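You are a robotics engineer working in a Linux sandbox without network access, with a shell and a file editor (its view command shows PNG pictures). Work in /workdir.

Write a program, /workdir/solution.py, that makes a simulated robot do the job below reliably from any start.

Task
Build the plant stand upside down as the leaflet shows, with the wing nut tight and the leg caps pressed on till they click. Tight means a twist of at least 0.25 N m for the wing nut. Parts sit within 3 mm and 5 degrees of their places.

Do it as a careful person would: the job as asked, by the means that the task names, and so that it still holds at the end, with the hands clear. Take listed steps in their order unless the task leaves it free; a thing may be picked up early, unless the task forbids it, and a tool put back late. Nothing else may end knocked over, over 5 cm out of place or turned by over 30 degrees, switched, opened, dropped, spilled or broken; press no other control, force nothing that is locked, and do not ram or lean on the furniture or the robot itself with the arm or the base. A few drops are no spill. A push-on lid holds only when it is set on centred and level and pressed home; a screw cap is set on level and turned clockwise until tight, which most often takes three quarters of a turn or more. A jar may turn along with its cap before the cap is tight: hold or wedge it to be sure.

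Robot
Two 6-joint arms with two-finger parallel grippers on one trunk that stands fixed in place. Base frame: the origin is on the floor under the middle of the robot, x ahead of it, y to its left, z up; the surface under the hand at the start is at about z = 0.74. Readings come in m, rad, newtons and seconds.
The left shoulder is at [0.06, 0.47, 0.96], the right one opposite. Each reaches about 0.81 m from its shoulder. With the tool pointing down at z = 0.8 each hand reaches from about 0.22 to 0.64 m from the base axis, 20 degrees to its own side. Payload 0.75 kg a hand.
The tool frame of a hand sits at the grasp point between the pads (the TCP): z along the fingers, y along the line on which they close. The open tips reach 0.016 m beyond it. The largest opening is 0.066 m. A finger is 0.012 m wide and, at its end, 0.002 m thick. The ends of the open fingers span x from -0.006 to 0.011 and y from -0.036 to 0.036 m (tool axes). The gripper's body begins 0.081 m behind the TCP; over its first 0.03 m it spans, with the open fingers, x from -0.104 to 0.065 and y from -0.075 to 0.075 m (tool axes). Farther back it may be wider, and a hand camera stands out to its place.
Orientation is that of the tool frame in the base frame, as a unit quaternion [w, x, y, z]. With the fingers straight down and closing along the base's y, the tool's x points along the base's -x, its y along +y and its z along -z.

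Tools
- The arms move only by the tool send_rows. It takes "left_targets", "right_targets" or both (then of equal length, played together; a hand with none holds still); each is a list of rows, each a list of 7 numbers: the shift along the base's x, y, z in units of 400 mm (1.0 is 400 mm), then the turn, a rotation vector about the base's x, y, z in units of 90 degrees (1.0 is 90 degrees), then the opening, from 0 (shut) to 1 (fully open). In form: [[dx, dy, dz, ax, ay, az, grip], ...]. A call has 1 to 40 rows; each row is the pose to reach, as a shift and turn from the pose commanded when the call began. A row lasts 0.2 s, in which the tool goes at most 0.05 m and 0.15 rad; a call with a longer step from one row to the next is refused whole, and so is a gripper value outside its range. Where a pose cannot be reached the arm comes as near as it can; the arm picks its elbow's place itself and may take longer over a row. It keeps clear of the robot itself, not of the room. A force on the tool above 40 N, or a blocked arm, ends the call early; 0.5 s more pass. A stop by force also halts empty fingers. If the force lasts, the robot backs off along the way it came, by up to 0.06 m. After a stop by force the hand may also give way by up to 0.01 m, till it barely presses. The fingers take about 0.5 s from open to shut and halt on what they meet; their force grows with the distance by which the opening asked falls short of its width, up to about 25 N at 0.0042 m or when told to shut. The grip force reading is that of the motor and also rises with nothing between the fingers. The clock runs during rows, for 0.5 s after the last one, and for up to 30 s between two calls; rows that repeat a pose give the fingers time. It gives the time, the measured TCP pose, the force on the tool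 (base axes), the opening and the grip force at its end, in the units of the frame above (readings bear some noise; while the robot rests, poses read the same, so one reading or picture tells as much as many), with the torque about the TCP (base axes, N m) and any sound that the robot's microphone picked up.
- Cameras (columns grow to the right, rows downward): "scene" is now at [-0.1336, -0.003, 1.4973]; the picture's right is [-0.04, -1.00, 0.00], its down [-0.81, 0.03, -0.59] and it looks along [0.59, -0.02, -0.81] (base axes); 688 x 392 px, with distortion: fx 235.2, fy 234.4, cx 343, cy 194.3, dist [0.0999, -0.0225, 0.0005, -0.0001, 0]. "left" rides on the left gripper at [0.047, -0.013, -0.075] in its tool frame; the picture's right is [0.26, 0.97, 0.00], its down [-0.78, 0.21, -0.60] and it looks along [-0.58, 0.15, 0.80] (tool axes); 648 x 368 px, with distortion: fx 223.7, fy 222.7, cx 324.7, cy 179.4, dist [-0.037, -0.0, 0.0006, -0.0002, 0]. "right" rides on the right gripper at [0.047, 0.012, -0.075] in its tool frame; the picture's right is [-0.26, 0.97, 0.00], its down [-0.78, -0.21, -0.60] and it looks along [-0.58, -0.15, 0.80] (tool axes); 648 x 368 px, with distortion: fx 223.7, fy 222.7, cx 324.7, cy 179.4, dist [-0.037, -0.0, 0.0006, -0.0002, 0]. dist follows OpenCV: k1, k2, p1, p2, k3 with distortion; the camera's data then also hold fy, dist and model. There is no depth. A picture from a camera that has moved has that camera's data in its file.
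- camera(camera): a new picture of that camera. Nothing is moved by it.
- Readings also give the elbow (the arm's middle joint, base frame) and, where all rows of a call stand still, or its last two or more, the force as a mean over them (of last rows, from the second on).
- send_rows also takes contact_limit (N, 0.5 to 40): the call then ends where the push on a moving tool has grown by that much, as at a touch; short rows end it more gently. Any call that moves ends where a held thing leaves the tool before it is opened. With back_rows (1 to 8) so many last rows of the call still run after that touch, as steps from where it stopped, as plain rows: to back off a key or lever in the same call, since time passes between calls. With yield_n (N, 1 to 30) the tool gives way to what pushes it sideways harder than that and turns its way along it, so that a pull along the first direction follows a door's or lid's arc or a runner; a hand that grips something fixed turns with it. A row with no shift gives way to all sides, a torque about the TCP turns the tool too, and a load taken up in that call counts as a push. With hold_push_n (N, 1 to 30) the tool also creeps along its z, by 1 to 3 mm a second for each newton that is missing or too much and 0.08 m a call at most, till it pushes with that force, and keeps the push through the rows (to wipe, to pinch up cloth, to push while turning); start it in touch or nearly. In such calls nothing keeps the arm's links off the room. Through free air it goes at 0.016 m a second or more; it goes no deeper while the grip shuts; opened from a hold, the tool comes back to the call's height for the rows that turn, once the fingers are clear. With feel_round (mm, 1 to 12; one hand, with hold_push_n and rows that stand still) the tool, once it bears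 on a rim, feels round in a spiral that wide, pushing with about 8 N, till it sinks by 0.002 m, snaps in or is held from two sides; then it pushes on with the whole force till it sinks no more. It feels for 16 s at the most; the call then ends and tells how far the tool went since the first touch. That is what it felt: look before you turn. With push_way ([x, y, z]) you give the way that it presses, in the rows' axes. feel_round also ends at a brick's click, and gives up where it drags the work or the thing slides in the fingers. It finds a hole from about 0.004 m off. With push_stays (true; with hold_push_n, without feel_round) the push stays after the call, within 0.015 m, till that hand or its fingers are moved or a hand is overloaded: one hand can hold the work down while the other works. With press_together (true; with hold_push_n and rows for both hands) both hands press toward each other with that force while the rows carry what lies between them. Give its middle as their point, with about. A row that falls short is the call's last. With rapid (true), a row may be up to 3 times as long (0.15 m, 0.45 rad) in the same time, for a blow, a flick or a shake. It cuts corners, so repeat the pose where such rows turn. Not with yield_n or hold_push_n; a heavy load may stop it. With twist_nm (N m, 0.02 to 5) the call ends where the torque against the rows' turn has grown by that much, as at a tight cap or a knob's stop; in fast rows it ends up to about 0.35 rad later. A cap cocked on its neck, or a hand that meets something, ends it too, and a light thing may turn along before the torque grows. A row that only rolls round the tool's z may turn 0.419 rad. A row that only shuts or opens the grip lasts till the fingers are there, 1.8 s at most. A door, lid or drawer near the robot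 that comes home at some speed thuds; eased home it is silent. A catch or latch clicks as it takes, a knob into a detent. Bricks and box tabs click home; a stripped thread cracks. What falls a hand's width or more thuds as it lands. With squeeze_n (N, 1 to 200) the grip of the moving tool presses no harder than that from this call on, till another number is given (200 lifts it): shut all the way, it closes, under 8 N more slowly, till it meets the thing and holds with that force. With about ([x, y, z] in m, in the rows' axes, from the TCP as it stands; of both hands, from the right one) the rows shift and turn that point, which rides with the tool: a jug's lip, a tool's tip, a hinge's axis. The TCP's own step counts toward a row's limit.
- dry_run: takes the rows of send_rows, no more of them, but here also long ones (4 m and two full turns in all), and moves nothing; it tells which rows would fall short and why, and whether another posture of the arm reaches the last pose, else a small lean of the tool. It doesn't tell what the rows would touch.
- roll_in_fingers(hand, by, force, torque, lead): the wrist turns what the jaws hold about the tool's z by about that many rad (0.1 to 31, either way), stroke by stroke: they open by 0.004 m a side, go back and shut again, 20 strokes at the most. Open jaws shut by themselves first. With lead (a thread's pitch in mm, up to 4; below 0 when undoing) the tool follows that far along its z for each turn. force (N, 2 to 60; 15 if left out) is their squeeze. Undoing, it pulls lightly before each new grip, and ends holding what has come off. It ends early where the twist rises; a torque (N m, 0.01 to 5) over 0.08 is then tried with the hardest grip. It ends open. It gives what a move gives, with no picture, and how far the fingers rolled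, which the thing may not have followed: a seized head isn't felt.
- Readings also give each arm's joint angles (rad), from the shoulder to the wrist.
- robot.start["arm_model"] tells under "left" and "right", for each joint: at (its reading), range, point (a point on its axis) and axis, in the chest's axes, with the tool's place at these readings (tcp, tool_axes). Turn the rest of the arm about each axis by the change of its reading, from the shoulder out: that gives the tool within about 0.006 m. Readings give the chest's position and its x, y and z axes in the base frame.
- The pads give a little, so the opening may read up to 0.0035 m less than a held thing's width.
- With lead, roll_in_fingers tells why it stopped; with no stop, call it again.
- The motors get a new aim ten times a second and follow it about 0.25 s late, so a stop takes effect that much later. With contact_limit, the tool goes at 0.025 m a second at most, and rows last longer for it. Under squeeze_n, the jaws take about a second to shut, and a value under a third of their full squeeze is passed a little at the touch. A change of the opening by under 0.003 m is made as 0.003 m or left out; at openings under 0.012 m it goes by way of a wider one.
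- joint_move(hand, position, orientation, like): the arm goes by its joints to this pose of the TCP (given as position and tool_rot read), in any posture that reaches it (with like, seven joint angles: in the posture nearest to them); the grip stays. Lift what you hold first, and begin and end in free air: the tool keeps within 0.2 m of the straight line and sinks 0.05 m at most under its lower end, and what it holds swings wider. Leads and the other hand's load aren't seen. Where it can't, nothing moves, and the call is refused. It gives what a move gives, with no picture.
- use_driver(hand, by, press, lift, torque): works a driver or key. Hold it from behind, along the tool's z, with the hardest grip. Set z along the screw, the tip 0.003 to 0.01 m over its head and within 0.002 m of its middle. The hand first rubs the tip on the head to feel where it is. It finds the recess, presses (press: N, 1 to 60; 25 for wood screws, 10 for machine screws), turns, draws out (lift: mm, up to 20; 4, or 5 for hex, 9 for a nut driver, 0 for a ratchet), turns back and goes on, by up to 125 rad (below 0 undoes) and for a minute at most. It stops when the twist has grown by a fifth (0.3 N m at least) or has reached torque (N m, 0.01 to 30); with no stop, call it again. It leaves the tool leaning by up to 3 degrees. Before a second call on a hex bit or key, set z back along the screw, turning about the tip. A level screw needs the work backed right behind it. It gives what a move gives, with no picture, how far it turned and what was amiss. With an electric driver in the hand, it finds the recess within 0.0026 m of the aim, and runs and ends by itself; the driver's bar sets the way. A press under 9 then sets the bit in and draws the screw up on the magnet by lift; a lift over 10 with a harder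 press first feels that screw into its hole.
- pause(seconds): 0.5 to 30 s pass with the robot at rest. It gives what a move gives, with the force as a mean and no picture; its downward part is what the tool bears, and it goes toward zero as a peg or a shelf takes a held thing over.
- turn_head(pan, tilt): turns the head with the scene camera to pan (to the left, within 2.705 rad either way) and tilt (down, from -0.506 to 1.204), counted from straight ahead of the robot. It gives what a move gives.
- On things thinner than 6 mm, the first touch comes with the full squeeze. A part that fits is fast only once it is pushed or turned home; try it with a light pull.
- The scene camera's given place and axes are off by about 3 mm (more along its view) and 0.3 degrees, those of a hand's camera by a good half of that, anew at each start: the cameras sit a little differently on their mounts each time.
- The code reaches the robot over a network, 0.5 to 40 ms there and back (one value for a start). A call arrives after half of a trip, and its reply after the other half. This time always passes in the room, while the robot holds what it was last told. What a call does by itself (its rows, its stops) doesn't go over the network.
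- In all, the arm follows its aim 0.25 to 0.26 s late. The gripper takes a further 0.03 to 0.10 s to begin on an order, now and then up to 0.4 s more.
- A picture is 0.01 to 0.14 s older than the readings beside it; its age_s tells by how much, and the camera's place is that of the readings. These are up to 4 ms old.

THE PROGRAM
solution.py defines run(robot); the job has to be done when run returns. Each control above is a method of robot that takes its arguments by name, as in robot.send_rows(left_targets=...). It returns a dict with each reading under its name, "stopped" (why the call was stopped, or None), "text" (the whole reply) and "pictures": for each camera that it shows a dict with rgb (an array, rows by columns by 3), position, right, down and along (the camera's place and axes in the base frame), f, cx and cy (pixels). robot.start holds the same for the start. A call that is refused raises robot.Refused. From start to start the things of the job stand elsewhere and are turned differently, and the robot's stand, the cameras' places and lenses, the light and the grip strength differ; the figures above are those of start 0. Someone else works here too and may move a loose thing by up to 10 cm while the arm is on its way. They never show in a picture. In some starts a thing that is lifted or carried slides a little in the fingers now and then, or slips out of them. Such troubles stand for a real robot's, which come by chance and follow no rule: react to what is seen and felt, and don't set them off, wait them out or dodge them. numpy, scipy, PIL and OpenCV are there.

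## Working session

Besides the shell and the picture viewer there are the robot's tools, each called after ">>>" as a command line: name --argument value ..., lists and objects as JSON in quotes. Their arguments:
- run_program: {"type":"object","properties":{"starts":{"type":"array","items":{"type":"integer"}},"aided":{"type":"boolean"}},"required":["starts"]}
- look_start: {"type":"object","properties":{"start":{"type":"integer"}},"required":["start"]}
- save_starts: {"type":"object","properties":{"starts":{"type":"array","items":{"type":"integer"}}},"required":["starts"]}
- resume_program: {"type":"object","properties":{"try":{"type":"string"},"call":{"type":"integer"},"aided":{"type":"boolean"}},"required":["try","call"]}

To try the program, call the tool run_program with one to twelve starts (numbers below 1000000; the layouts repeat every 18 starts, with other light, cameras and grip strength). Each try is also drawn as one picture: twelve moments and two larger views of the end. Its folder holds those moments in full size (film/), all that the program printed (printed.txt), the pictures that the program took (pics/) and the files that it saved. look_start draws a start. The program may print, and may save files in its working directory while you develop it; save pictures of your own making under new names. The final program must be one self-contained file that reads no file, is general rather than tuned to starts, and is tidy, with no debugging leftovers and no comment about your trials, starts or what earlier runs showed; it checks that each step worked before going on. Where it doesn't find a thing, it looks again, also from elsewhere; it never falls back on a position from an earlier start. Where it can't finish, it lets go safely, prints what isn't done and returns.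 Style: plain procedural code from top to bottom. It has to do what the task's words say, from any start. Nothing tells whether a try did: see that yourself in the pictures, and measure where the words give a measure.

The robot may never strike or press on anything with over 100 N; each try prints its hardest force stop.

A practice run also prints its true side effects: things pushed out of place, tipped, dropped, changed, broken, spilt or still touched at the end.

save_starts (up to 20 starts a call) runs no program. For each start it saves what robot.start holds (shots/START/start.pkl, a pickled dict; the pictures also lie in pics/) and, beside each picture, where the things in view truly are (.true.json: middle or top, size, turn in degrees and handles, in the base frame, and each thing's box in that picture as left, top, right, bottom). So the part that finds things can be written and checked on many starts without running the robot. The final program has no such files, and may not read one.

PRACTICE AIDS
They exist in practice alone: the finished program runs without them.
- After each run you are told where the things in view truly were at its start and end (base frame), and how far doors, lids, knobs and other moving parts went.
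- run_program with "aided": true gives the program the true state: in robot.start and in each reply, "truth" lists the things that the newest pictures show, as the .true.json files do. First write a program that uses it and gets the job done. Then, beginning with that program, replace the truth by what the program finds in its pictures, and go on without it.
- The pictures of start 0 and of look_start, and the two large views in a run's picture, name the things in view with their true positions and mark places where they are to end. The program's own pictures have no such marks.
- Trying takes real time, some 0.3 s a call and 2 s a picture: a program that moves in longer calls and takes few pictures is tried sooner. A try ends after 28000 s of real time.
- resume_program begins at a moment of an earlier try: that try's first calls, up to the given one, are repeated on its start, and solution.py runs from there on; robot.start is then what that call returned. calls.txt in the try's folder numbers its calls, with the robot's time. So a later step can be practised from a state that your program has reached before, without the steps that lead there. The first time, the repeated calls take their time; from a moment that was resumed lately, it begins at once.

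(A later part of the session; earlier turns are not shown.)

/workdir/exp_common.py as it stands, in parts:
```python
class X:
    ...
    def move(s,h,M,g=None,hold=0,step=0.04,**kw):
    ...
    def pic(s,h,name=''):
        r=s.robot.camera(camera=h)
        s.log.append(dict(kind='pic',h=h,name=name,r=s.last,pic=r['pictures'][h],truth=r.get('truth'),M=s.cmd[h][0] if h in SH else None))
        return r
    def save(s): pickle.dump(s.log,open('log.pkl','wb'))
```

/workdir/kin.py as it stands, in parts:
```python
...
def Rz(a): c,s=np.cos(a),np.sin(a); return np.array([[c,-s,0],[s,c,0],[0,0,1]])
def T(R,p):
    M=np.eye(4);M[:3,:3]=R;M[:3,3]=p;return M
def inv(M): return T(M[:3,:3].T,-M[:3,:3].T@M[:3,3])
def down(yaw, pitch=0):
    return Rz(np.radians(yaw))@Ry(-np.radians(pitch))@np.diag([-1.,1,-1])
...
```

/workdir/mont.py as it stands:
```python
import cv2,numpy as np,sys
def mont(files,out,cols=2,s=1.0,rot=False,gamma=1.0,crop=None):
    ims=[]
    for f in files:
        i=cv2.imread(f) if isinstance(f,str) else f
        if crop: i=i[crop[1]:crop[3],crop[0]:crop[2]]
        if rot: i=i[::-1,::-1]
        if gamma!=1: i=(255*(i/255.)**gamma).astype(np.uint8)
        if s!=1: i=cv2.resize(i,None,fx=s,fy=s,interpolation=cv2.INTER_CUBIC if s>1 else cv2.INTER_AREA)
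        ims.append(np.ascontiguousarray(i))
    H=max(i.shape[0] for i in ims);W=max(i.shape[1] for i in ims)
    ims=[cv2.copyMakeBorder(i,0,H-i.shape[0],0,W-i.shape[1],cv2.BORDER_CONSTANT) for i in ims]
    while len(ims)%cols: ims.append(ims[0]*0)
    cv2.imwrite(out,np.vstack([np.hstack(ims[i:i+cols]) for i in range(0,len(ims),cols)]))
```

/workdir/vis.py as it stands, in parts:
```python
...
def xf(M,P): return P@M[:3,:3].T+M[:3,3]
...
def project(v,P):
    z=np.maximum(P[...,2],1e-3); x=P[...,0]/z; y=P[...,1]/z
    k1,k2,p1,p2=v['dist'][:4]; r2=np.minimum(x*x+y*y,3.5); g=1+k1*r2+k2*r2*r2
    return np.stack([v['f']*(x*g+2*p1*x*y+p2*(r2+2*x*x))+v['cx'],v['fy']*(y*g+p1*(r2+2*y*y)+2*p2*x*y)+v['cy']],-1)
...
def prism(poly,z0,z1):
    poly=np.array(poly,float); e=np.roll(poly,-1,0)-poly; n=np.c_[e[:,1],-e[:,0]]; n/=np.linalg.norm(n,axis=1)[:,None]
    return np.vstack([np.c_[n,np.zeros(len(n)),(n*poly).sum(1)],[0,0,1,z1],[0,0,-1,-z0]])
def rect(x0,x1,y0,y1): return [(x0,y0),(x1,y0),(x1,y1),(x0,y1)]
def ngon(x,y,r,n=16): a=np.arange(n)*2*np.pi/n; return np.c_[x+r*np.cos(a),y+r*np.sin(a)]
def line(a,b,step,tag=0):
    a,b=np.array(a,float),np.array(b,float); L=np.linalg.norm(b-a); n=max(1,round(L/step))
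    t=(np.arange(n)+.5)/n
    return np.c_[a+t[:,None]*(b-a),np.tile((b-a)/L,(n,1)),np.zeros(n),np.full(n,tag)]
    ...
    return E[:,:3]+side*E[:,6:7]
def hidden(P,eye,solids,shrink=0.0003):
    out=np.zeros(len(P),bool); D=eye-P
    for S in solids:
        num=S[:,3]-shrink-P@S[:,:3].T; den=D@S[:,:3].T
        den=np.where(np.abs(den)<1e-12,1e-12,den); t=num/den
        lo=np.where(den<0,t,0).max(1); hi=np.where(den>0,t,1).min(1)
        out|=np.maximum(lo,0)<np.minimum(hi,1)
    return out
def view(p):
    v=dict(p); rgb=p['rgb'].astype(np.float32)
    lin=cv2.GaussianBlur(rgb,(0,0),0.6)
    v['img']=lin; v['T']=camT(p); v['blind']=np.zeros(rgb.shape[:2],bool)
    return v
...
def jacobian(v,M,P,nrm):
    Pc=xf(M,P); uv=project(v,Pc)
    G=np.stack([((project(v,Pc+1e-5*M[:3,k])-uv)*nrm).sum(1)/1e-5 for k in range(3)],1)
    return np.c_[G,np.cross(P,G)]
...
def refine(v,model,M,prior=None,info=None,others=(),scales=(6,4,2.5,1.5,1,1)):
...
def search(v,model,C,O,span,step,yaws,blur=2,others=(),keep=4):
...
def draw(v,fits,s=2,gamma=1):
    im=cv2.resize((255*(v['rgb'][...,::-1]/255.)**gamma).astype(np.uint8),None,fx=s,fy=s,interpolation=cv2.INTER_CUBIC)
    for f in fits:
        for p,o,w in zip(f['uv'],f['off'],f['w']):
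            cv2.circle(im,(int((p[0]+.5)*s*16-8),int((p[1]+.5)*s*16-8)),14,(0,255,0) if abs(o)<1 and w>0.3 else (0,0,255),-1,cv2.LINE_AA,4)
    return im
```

```bash
cd /workdir; cat > e4.py <<'EOF'
def run(robot):
    x=X(robot)
    x.move('right',T(down(0),[0.35,-0.5,1.0])); x.move('left',T(down(0),[0.35,0.3,1.0]))
    x.move('right',T(down(70,50),[0.36,-0.08,0.98]),0)
    for yaw,g in ((-10,1),(-10,0.25),(-100,1),(-190,1)):
        x.move('left',T(down(yaw),[0.36,0.09,0.98]),g,hold=3); x.pic('right','other')
    x.save()
EOF
cat kin.py exp_common.py e4.py > solution.py
cat >> mont.py <<'EOF'
import json,glob,os
def loadpics(run):
    out=[]
    for f in sorted(glob.glob(f'runs/{run}/pics/*.png')):
        p=json.load(open(f[:-4]+'.json')); p['rgb']=cv2.imread(f)[...,::-1].copy(); p['name']=os.path.basename(f)[:-4]
        for k in ('position','right','down','along','dist'): p[k]=np.array(p[k],float)
        out.append(p)
    return out
EOF
python3 -c "
from mont import *
P=loadpics('005_start5')[3:]; print(len(P))
ims=[P[i]['rgb'][0:190,220:430,::-1] for i in (0,2,4,7,8,10,11,13,15,17,18,19,20,22,24,27,30,31,33,35)]
mont(ims,'v/a.png',5,1.7,gamma=0.6)
"
```

```text
46
```

>>> run_program --starts '[3]' --aided true

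```text
start 3: the program ran to its end; ended at 31 s after 13 calls; force stops 0; side effects: none; picture: runs/006_start3/film.png
truly, at the start (base frame, m): oak top middle [0.479, -0.057, 0.764], turned -9.0 degrees; short gold leg middle [0.395, 0.19, 0.8], turned -162.0 degrees; short gold leg middle [0.411, -0.323, 0.8], turned 91.0 degrees; short gold leg middle [0.612, -0.35, 0.8], turned 96.0 degrees; short gold leg middle [0.544, 0.24, 0.8], turned -74.0 degrees; clamp disc middle [0.365, 0.326, 0.748], turned -5.0 degrees; leg cap middle [0.552, -0.472, 0.75], turned -105.0 degrees; leg cap middle [0.567, -0.241, 0.75], turned -141.0 degrees; leg cap middle [0.39, -0.445, 0.75], turned 80.0 degrees; leg cap middle [0.439, -0.404, 0.75], turned -156.0 degrees; wing nut middle [0.717, 0.327, 0.753], turned -14.0 degrees
truly, at the end (base frame, m): oak top middle [0.479, -0.057, 0.764], turned -9.0 degrees; short gold leg middle [0.395, 0.19, 0.8], turned -162.0 degrees; short gold leg middle [0.411, -0.323, 0.8], turned 91.0 degrees; short gold leg middle [0.612, -0.35, 0.8], turned 96.0 degrees; short gold leg middle [0.544, 0.24, 0.8], turned -74.0 degrees; clamp disc middle [0.365, 0.326, 0.748], turned -5.0 degrees; leg cap middle [0.552, -0.472, 0.75], turned -105.0 degrees; leg cap middle [0.39, -0.445, 0.75], turned 80.0 degrees; leg cap middle [0.439, -0.404, 0.75], turned -156.0 degrees; wing nut middle [0.717, 0.327, 0.753], turned -14.0 degrees
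```

View /workdir/v/a.png

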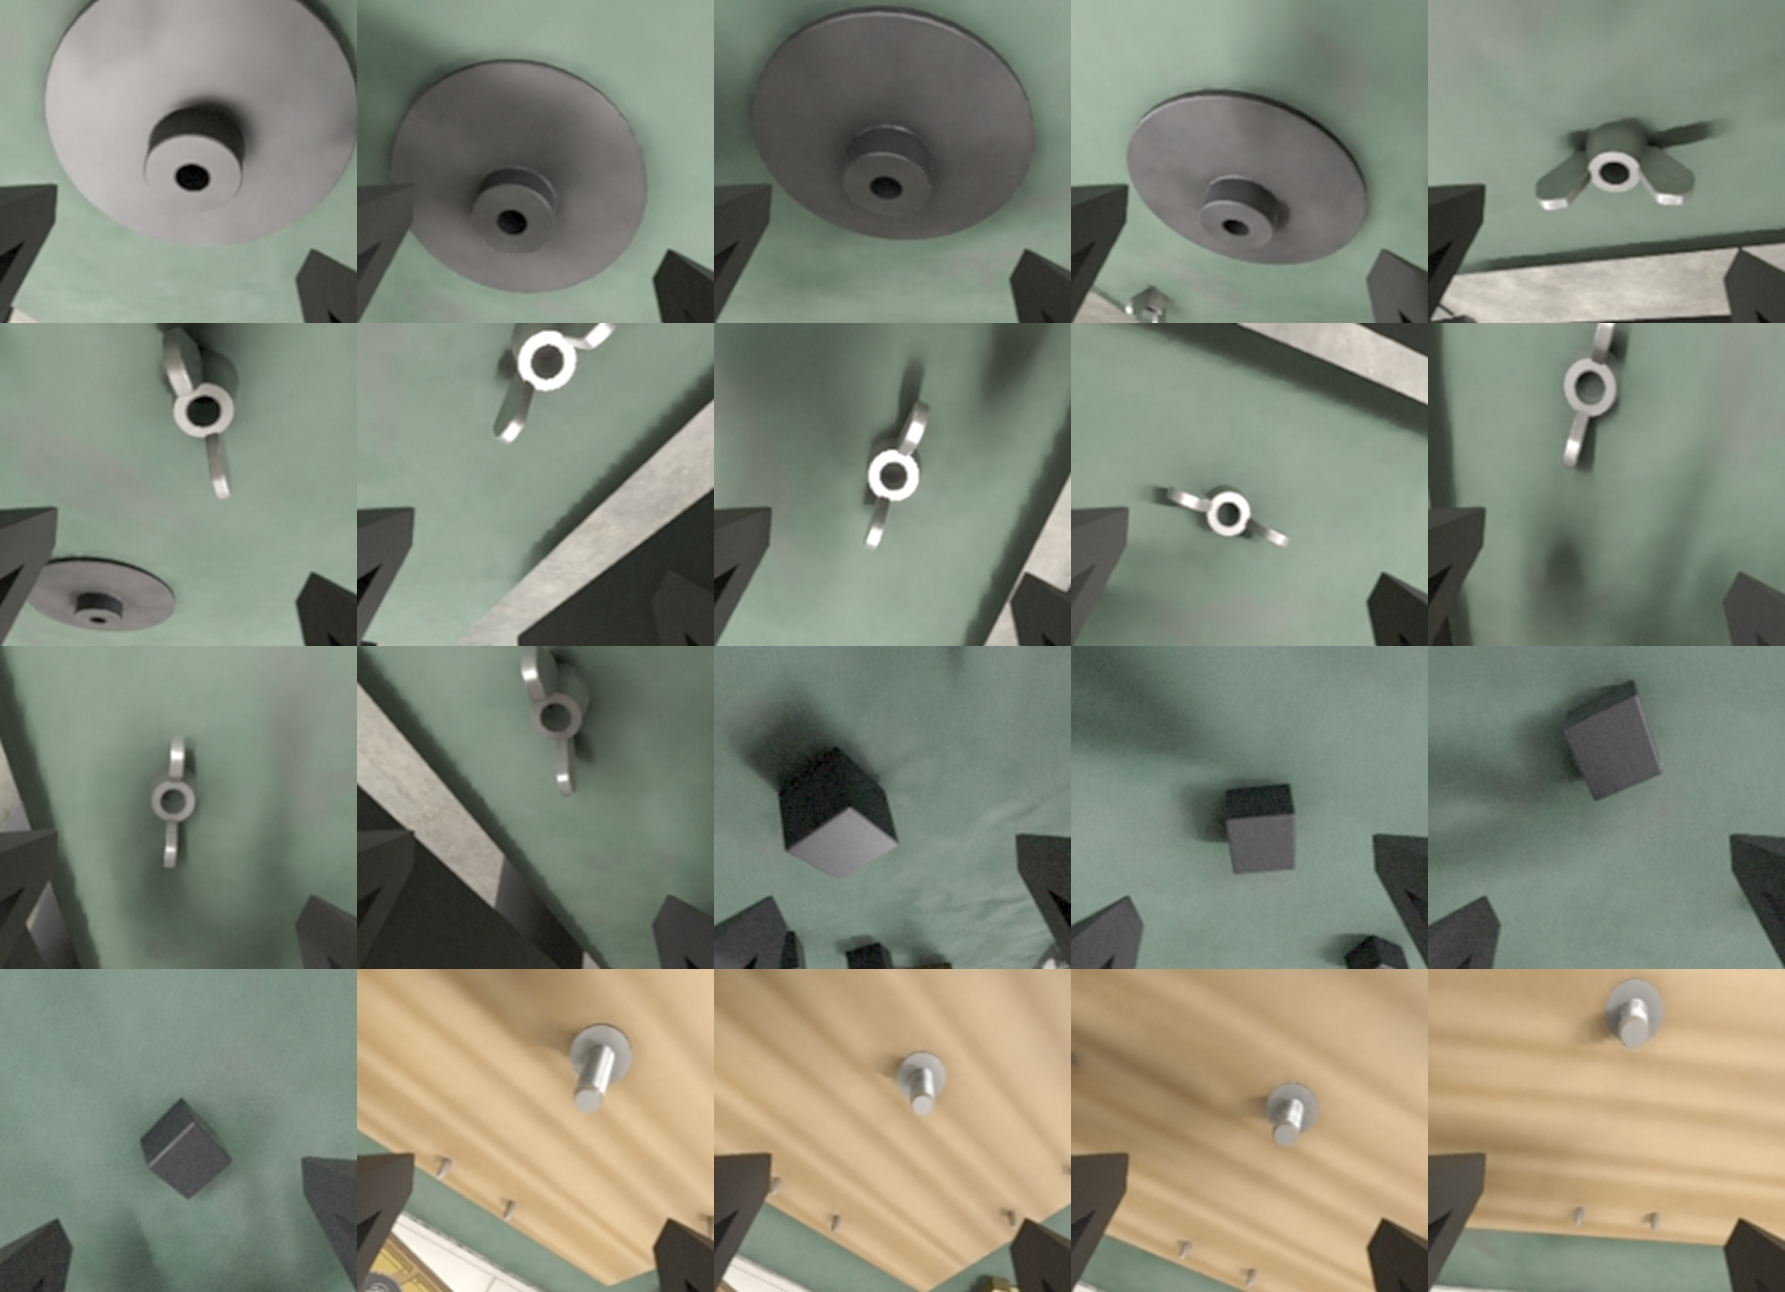

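```bash
cd /workdir; python3 -c "
from mont import *
P=loadpics('006_start3')[3:]
Q=loadpics('005_start5')[3:]
ims=[p['rgb'][...,::-1][::-1,::-1] for p in P]+[Q[i]['rgb'][...,::-1] for i in (36,39)]
mont(ims,'v/a.png',2,1.2,gamma=0.45)
"
```

```text
(no output)
```

View /workdir/v/a.png

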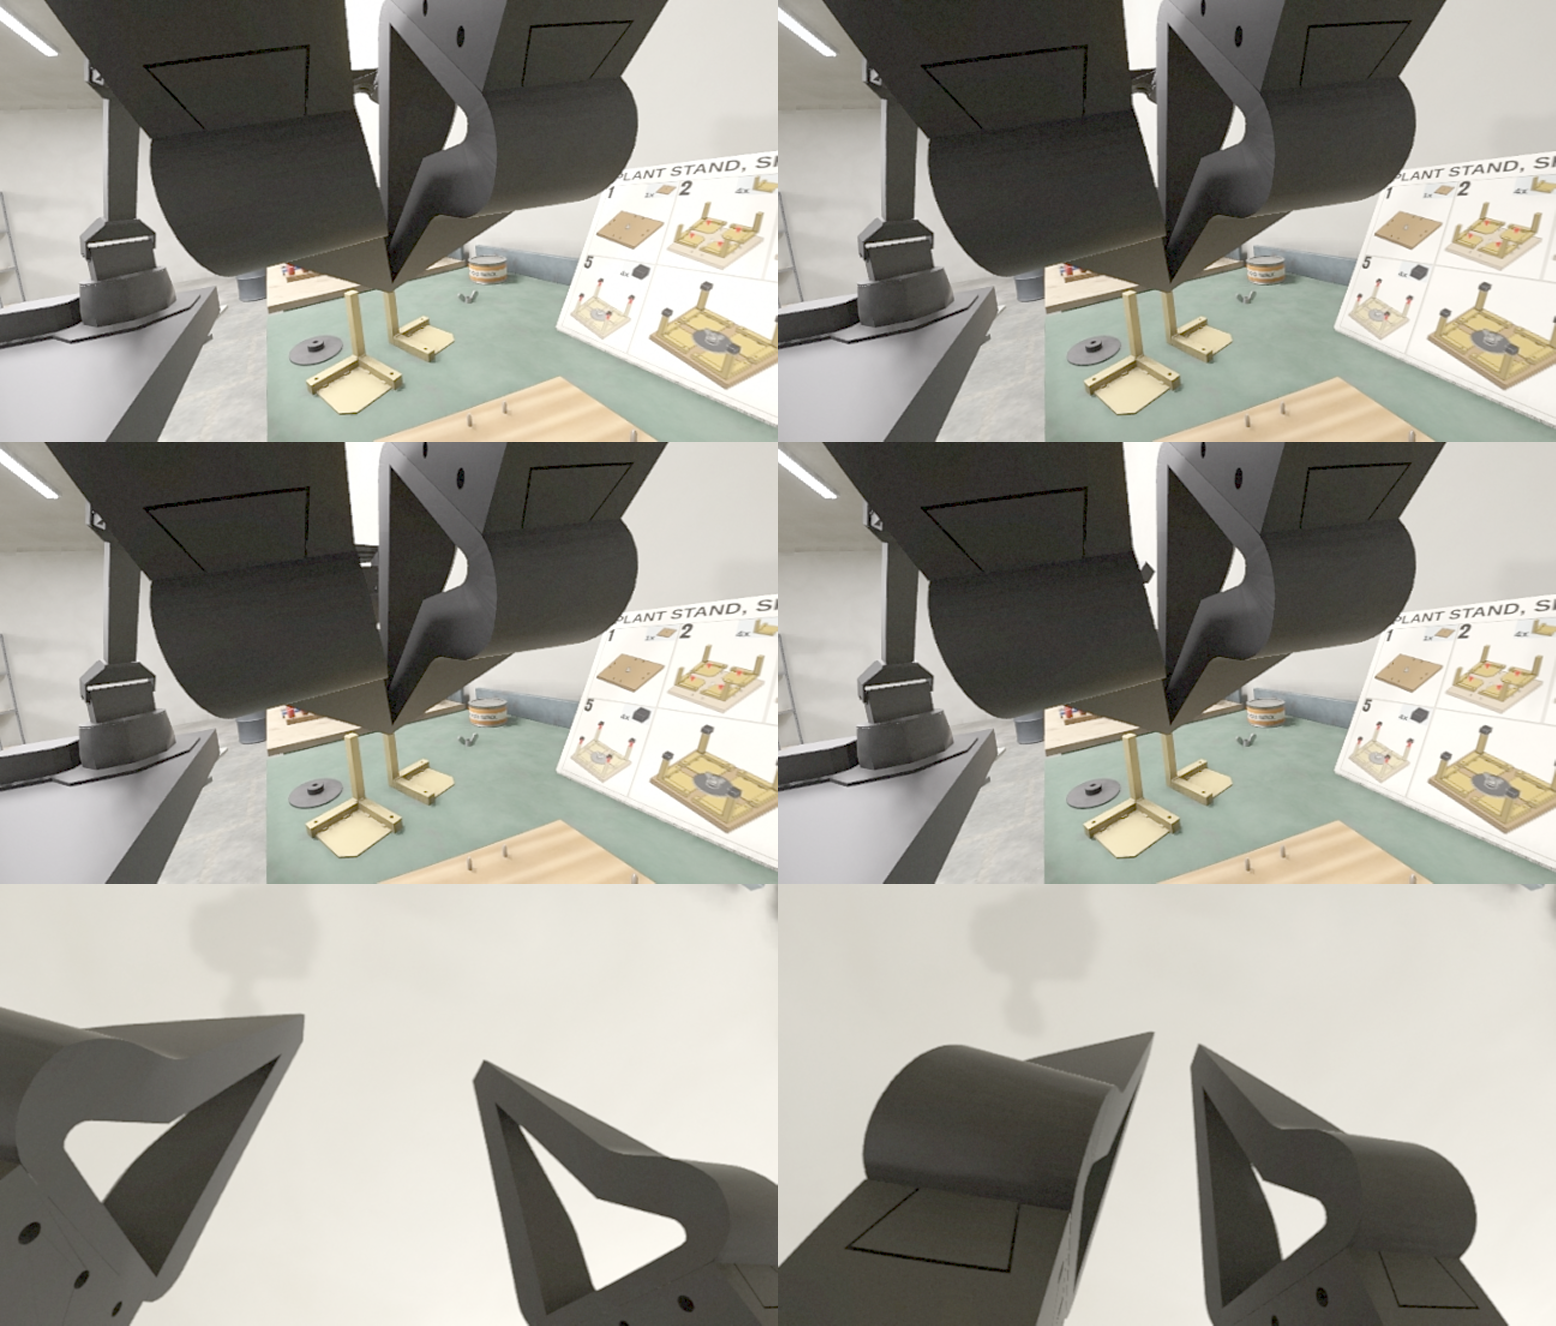

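```bash
cd /workdir; python3 - <<'EOF'
import re
s=open('vis.py').read()
a=s.index('def line(');b=s.index('def hidden(')
s=s[:a]+'''def line(a,b,step,tag=0,out=(0,0,0),r=0.0):
    a,b,o=np.array(a,float),np.array(b,float),np.array(out,float); L=np.linalg.norm(b-a); n=max(1,round(L/step))
    t=(np.arange(n)+.5)/n
    return np.c_[a+t[:,None]*(b-a)-r*o,np.tile((b-a)/L,(n,1)),np.full(n,r),np.full(n,tag),np.tile(o/max(1,np.linalg.norm(o)),(n,1))]
def ring(x,y,z,r,n,tag=0):
    a=(np.arange(n)+.5)*2*np.pi/n
    return np.c_[x+r*np.cos(a),y+r*np.sin(a),np.full(n,z),-np.sin(a),np.cos(a),np.zeros(n),np.zeros(n),np.full(n,tag),np.zeros((n,3))]
def rod(x,y,z0,z1,r,step,tag=0,r1=None):
    e=line((x,y,z0),(x,y,z1),step,tag); e[:,6]=np.interp(e[:,2],[z0,z1],[r,r if r1 is None else r1]); f=e.copy(); f[:,6]*=-1
    return np.vstack([e,f])
def edge_points(E,eye):
    side=np.cross(E[:,3:6],eye-E[:,:3]); side/=np.linalg.norm(side,axis=1)[:,None]+1e-12
    o=E[:,8:11]; across=(side*o).sum(1); bevel=np.abs(o).sum(1)>0
    way=np.where((np.abs(across)<0.707)[:,None],o,side*np.sign(across)[:,None])
    return E[:,:3]+np.where(bevel[:,None],way,side)*E[:,6:7]
'''+s[b:]
s=s.replace('shrink=0.0003','shrink=0.0006')
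open('vis.py','w').write(s)
EOF
cat > models.py <<'EOF'
from vis import *
def box_edges(a,z0,z1,step,r,lowstep=None):
    E=[]
    for k in range(4):
        R=Rz(k*np.pi/2)
        E+=[line(R@(a,-a+r,z1),R@(a,a-r,z1),step,1,R@(1,0,1),r),line(R@(a,-a+r,z0),R@(a,a-r,z0),lowstep or step,2,R@(1,0,-1),r),line(R@(a,a,z0+r),R@(a,a,z1-r),step,3,R@(1,1,0),r)]
    return E
def leg_model(a=0.008,h=0.12,L=0.088,rw=0.008,rh=0.016,hx=0.076,hr=0.0032,pl=0.0815,ch=0.013,pt=0.002,r=0.0008,r2=0.0005):
    st=0.0037; E=[]
    for k in range(4):
        R=Rz(k*np.pi/2)
        E+=[line(R@(a,-a+0.001,h),R@(a,a-0.001,h),0.0028,1,R@(1,0,1),r),line(R@(a,a,0.001 if k==2 else 0.02),R@(a,a,h-0.002),st,2,R@(1,1,0),r)]
    w=rw
    F=np.vstack([line((-a,-w,0),(L,-w,0),st,3,(0,-1,-1),r2),line((0.011,-w,rh),(L,-w,rh),st,4,(0,-1,1),r2),line((0.012,w,rh),(L,w,rh),st,5,(0,1,1),r2),line((L,-w,rh),(L,w,rh),st,6,(1,0,1),r2),line((L,-w,0),(L,w,0),st,7,(1,0,-1),r2),
           line((L,-w,0),(L,-w,rh),st,8,(1,-1,0),r2),line((L,w,0),(L,w,rh),st,9,(1,1,0),r2),ring(hx,0,rh,hr,8,10),line((pl,0.011,pt),(pl,pl-ch,pt),st,11)])
    E+=[F,F[:,[1,0,2,4,3,5,6,7,9,8,10]],line((pl,pl-ch,pt),(pl-ch,pl,pt),st,12)]
    S=[prism(rect(-a,a,-a,a),0,h),prism(rect(-a,L,-w,w),0,rh),prism(rect(-w,w,-a,L),0,rh),prism([(0,0),(pl,0),(pl,pl-ch),(pl-ch,pl),(0,pl)],0,pt)]
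    return dict(edges=np.vstack(E),solids=S)
def top_model(a=0.118,th=0.018,r=0.001,pins=False,pa=0.1,pb=0.024,pr=0.002,ph=0.012,sr=0.005,sh=0.03,sr2=0.0044,wr=0.0115,wh=0.001):
    E=box_edges(a,-th,0,0.005,r,0.01);S=[prism(rect(-a,a,-a,a),-th,0)]
    if pins:
        for x,y in [(sx*u,sy*w) for u,w in ((pa,pb),(pb,pa)) for sx in (-1,1) for sy in (-1,1)]:
            E+=[rod(x,y,0.001,0.009,pr,0.002,6),ring(x,y,0,pr,4,8)]
        E+=[rod(0,0,0.002,0.028,sr,0.003,4),ring(0,0,wh,wr,20,5),ring(0,0,sh,sr2,10,7)]; S.append(prism(ngon(0,0,sr),0,sh))
    return dict(edges=np.vstack(E),solids=S)
def disc_model(R=0.048,t=0.003,hr=0.014,h=0.016,br=0.0053):
    E=[ring(0,0,t,R,72,1),ring(0,0,0,R,36,2),ring(0,0,h,hr,28,3),ring(0,0,t,hr,20,4),rod(0,0,t,h,hr,0.003,5),ring(0,0,h,br,16,6)]
    return dict(edges=np.vstack(E),solids=[prism(ngon(0,0,R,24),0,t),prism(ngon(0,0,hr),0,h)])
def cap_model(a=0.0115,h=0.021,r=0.0007):
    return dict(edges=np.vstack(box_edges(a,0,h,0.002,r)),solids=[prism(rect(-a,a,-a,a),0,h)])
def nut_model(r0=0.0103,r1=0.0085,h=0.012,br=0.0048,w=0.002,x0=0.009,z0=0.003,x1=0.021,z1=0.011,x2=0.0255,z2=0.018,x3=0.0245,z3=0.0235,x4=0.02,z4=0.025,x5=0.015,z5=0.022,x6=0.008,z6=0.012):
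    E=[ring(0,0,h,r1,24,1),ring(0,0,h,br,16,2),ring(0,0,0,r0,20,3),rod(0,0,0,h,r0,0.002,4,r1)]
    S=[prism(ngon(0,0,r1),0,h),prism(ngon(0,0,r0-0.0007),0,0.004)]
    W=[(x0,z0),(x1,z1),(x2,z2),(x3,z3),(x4,z4),(x5,z5),(x6,z6)]
    for s in (1,-1):
        for (xa,za),(xb,zb),n in zip(W,W[1:],(6,4,3,2,3,6)):
            for y in (-w,w): E.append(line((s*xa,y,za),(s*xb,y,zb),np.hypot(xa-xb,za-zb)/n,5))
        Pm=prism(W,-w,w)[:,[0,2,1,3]]; Pm[:,0]*=s; S.append(Pm)
    return dict(edges=np.vstack(E),solids=S)
def truth_pose(t):
    R=Rz(np.radians(t['yaw'])); c=np.array(t['centre'],float); c[2]=t['foot_top_z'][0]
    if 'top' in t['name']: c[2]+=0.018
    if 'gold' in t['name']: c+=R@[-0.04,-0.04,0]
    return T(R,c)
def bundle(fn,par,free,views,iters=6,sigp=0.002,info=None,verbose=True):
    par=dict(par); p0=dict(par)
    for it in range(iters):
        m=fn(**par); ms=[fn(**{**par,k:par[k]+1e-6}) for k in free]
        A=np.eye(len(free))/sigp**2; b=np.array([p0[k]-par[k] for k in free])/sigp**2; gs=[]
        for d in views:
            v=d['v']; I=np.diag([1/0.02**2]*3+[1/0.1**2]*3) if info is None else info
            M,f=refine(v,m,d['M'],d.get('prior'),I,scales=(2.5,1.5,1.2) if it<iters//2 else (1.2,1)); d['M']=M; d['f']=f; gs.append((f['good'],f['rms']))
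            if f['n']==0: continue
            eye=inv(M)[:3,3]; P=edge_points(m['edges'][f['i']],eye); uv=project(v,xf(M,P))
            Js=np.stack([((project(v,xf(M,edge_points(mm['edges'][f['i']],eye)))-uv)*f['nrm']).sum(1)/1e-6 for mm in ms],1)
            Js[np.abs(Js)>1e5]=0
            Jp=jacobian(v,M,P,f['nrm']); w=f['w']; r=f['off']
            Hpp=Jp.T@(Jp*w[:,None])+I; Hsp=Js.T@(Jp*w[:,None]); K=Hsp@np.linalg.inv(Hpp)
            A+=Js.T@(Js*w[:,None])-K@Hsp.T; b+=Js.T@(w*r)-K@(Jp.T@(w*r))
        x=np.linalg.solve(A,b)
        for k,dx in zip(free,x): par[k]+=dx*1.3
    sd=np.sqrt(np.diag(np.linalg.inv(A)))
    print(np.mean(gs,0).round(3),{k:f'{par[k]*1000:.2f}+-{s*1000:.2f}' for k,s in zip(free,sd)})
    return par
def defaults(fn):
    import inspect
    return {k:p.default for k,p in inspect.signature(fn).parameters.items()}
EOF
cat > t3.py <<'EOF'
from models import *
from mont import *
D=pickle.load(open('d1.pkl','rb'))
for d in D: d['v']=view(d['e']['pic']); d['v']['blind']=d['blind']
legs=[d for d in D if d['e']['name']=='leg' and d['good']>0.6]
p=bundle(leg_model,defaults(leg_model),['a','h','rw','rh','hx','hr','pl','ch','pt','r','r2'],legs,10)
p=bundle(leg_model,p,['h','L','rh','hx','hr','pl','ch','pt','r','r2'],legs,4) if 0 else p
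tops=[d for d in D if d['e']['name']=='top' and d['good']>0.8]
p=bundle(top_model,{**defaults(top_model),'pins':True},['th','r','pa','pb','pr','sr','sh','sr2','wr','wh'],tops,10)
mont([draw(d['v'],[d['f']],4)[:700,800:1700] for d in (legs[0],legs[6],tops[1],tops[5])],'v/a.png',2,0.9)
EOF
time python3 t3.py
```

```text
[0.952 0.259] {'a': '7.93+-0.03', 'h': '119.43+-0.18', 'rw': '7.99+-0.02', 'rh': '14.91+-0.13', 'hx': '76.12+-0.04', 'hr': '2.76+-0.02', 'pl': '82.12+-0.04', 'ch': '16.03+-0.06', 'pt': '2.01+-0.14', 'r': '0.94+-0.11', 'r2': '-0.34+-0.09'}
[0.847 0.316] {'th': '16.67+-0.16', 'r': '-1.11+-0.13', 'pa': '99.60+-0.04', 'pb': '23.29+-0.03', 'pr': '0.63+-0.02', 'sr': '4.82+-0.03', 'sh': '29.64+-0.11', 'sr2': '4.22+-0.04', 'wr': '11.06+-0.02', 'wh': '2.65+-0.09'}
real	0m6.005s
user	0m5.793s
sys	0m0.383s
```

View /workdir/v/a.png

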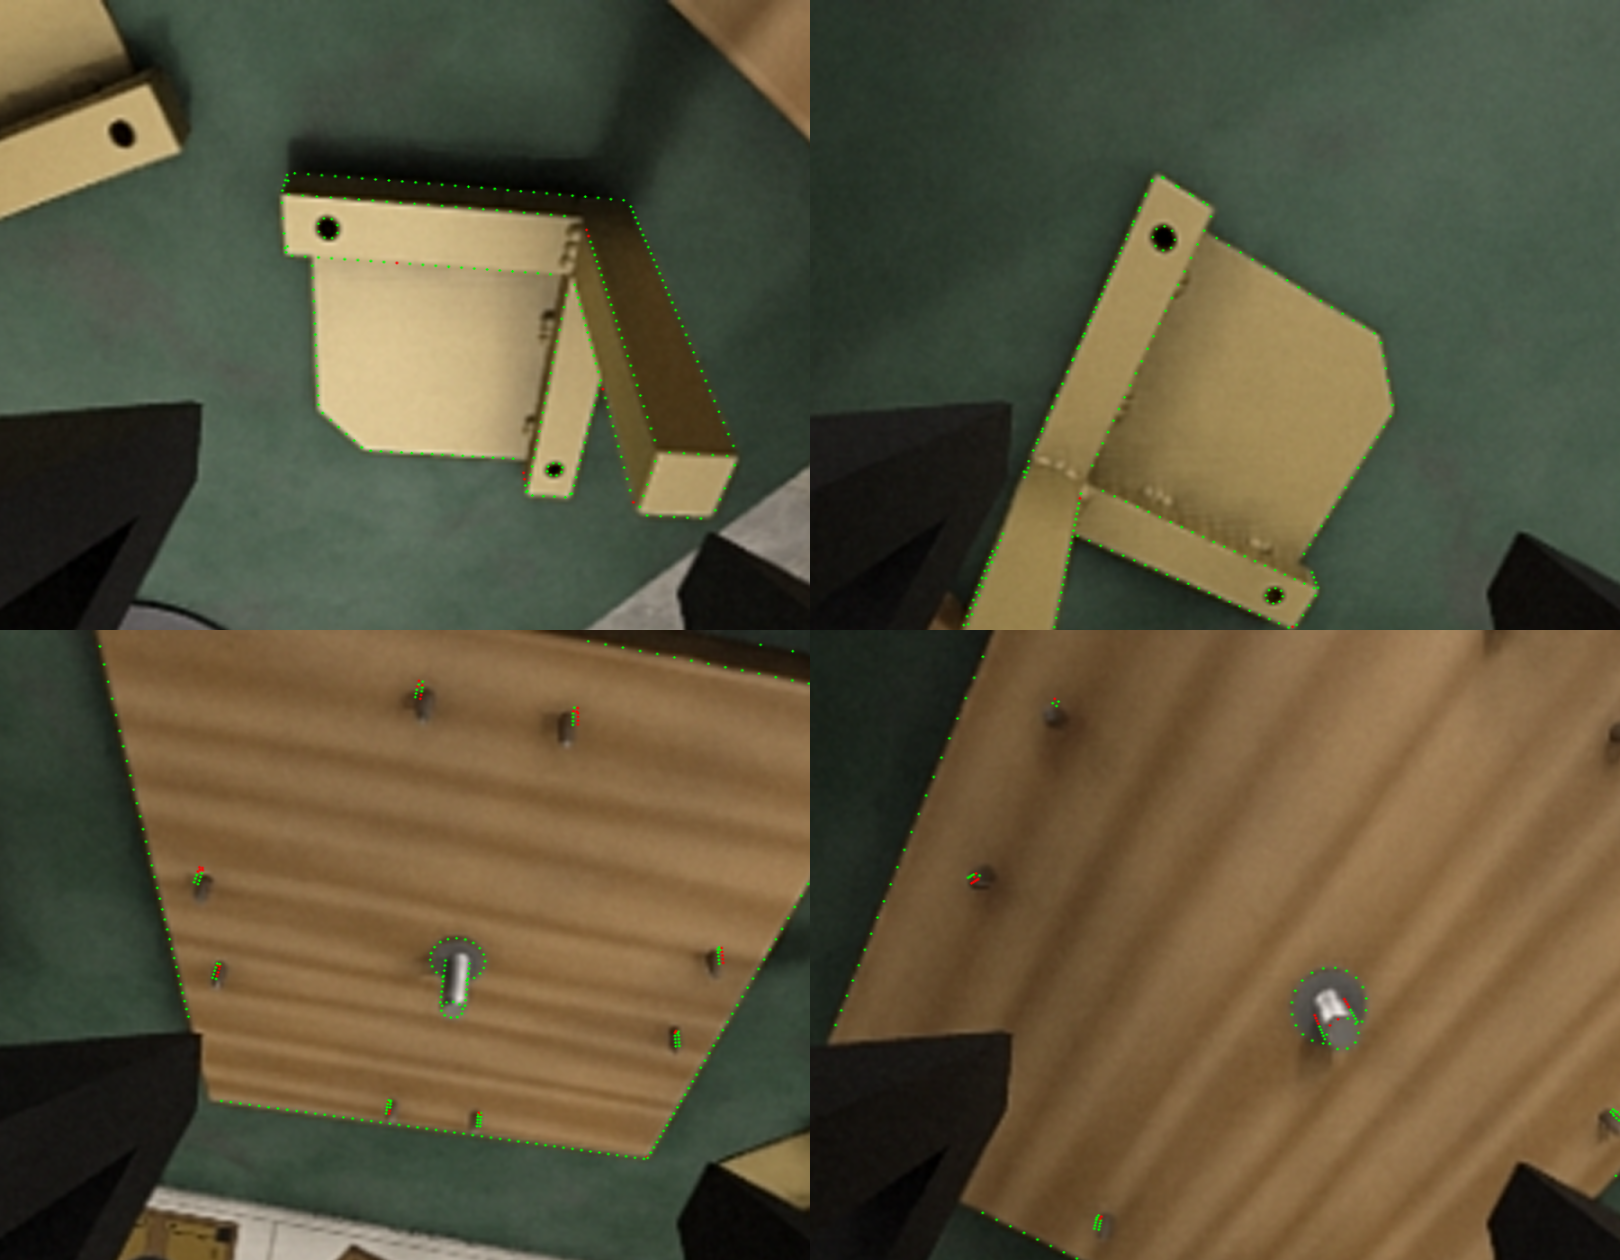

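```bash
cd /workdir; sed -i 's/rh=0.016,hx=0.076,hr=0.0032,pl=0.0815,ch=0.013,pt=0.002,r=0.0008,r2=0.0005/rh=0.015,hx=0.076,hr=0.0028,pl=0.082,ch=0.016,pt=0.002,r=0.001,r2=0.0001/; s/pa=0.1,pb=0.024/pa=0.098,pb=0.022/' models.py
cat > t4.py <<'EOF'
from models import *
from mont import *
import json
D=pickle.load(open('d1.pkl','rb'))
for d in D: d['v']=view(d['e']['pic']); d['v']['blind']=d['blind']
mask={d['e']['h']:d['blind'] for d in D if d['s']==8}
tops=[d for d in D if d['e']['name']=='top' and d['good']>0.8]
P=loadpics('005_start5')[3:]
th=json.load(open('shots/5/pics/000_scene.true.json'))['things']
def prep(idx,t,fn,yaws):
    out=[]
    for i in idx:
        v=view(P[i]); v['blind']=mask[P[i]['name'].split('_')[1]]; m=fn(); O=truth_pose(t); best=None
        for sc,A in search(v,m,v['T'],O,0.02,0.001,np.radians(yaws),blur=2,keep=3):
            M0=inv(v['T'])@A
            M,f=refine(v,m,M0,info=np.diag([1/0.005**2]*3+[1/0.03**2]*3),scales=(6,4,3,2.5,1.5,1,1))
            if best is None or f['good']>best['f']['good']: best=dict(v=v,M=M,f=f,prior=M0)
        out.append(best)
    return out
I=np.diag([1/0.005**2]*3+[1/0.03**2]*3)
st=prep(range(30,36),th[0],lambda:top_model(pins=True),range(-6,7,2))
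p=bundle(top_model,{**defaults(top_model),'pins':True},['th','r','pa','pb','pr','sr','sh','sr2','wr','wh'],tops+st,10)
di=prep(range(0,8),th[5],disc_model,[0])
p=bundle(disc_model,defaults(disc_model),['t','hr','h','br'],di,10,info=I)
ca=prep(range(20,30),th[9],cap_model,range(-8,9,2))
p=bundle(cap_model,defaults(cap_model),['h','r'],ca,10,info=I)
nu=prep(range(8,20),th[10],nut_model,range(-8,9,2))
p=bundle(nut_model,defaults(nut_model),[k for k in defaults(nut_model) if k!='x2'],nu,14,info=I)
ims=[]
for d in [st[0],di[1],di[3],ca[0],ca[4]]+[nu[i] for i in (0,2,3,5,7,9,11)]:
    im=draw(d['v'],[d['f']],5,0.7); c=(project(d['v'],xf(d['M'],np.array([[0,0,0.012]])))[0]*5).astype(int); c=np.maximum(c,220)
    ims.append(im[c[1]-220:c[1]+220,c[0]-220:c[0]+220])
mont(ims,'v/a.png',4,1)
EOF
time python3 t4.py
```

```text
[0.898 0.312] {'th': '21.12+-0.31', 'r': '3.71+-0.46', 'pa': '97.09+-0.05', 'pb': '21.03+-0.02', 'pr': '2.37+-0.01', 'sr': '4.84+-0.02', 'sh': '27.64+-0.11', 'sr2': '3.97+-0.03', 'wr': '11.00+-0.02', 'wh': '0.12+-0.09'}
[0.833 0.34 ] {'t': '2.87+-0.10', 'hr': '14.51+-0.03', 'h': '15.36+-0.11', 'br': '5.45+-0.03'}
[0.885 0.318] {'h': '20.66+-0.16', 'r': '-0.33+-0.20'}
[0.858 0.323] {'r0': '10.42+-0.06', 'r1': '8.58+-0.05', 'h': '11.93+-0.18', 'br': '5.05+-0.03', 'w': '2.08+-0.02', 'x0': '11.18+-1.42', 'z0': '0.87+-1.44', 'x1': '21.35+-1.02', 'z1': '11.24+-1.15', 'z2': '16.46+-0.31', 'x3': '23.82+-0.25', 'z3': '23.02+-0.34', 'x4': '20.52+-0.42', 'z4': '24.52+-0.29', 'x5': '14.26+-0.18', 'z5': '23.55+-0.31', 'x6': '7.86+-0.98', 'z6': '12.11+-1.75'}
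real	0m12.233s
user	0m11.694s
sys	0m0.819s
```

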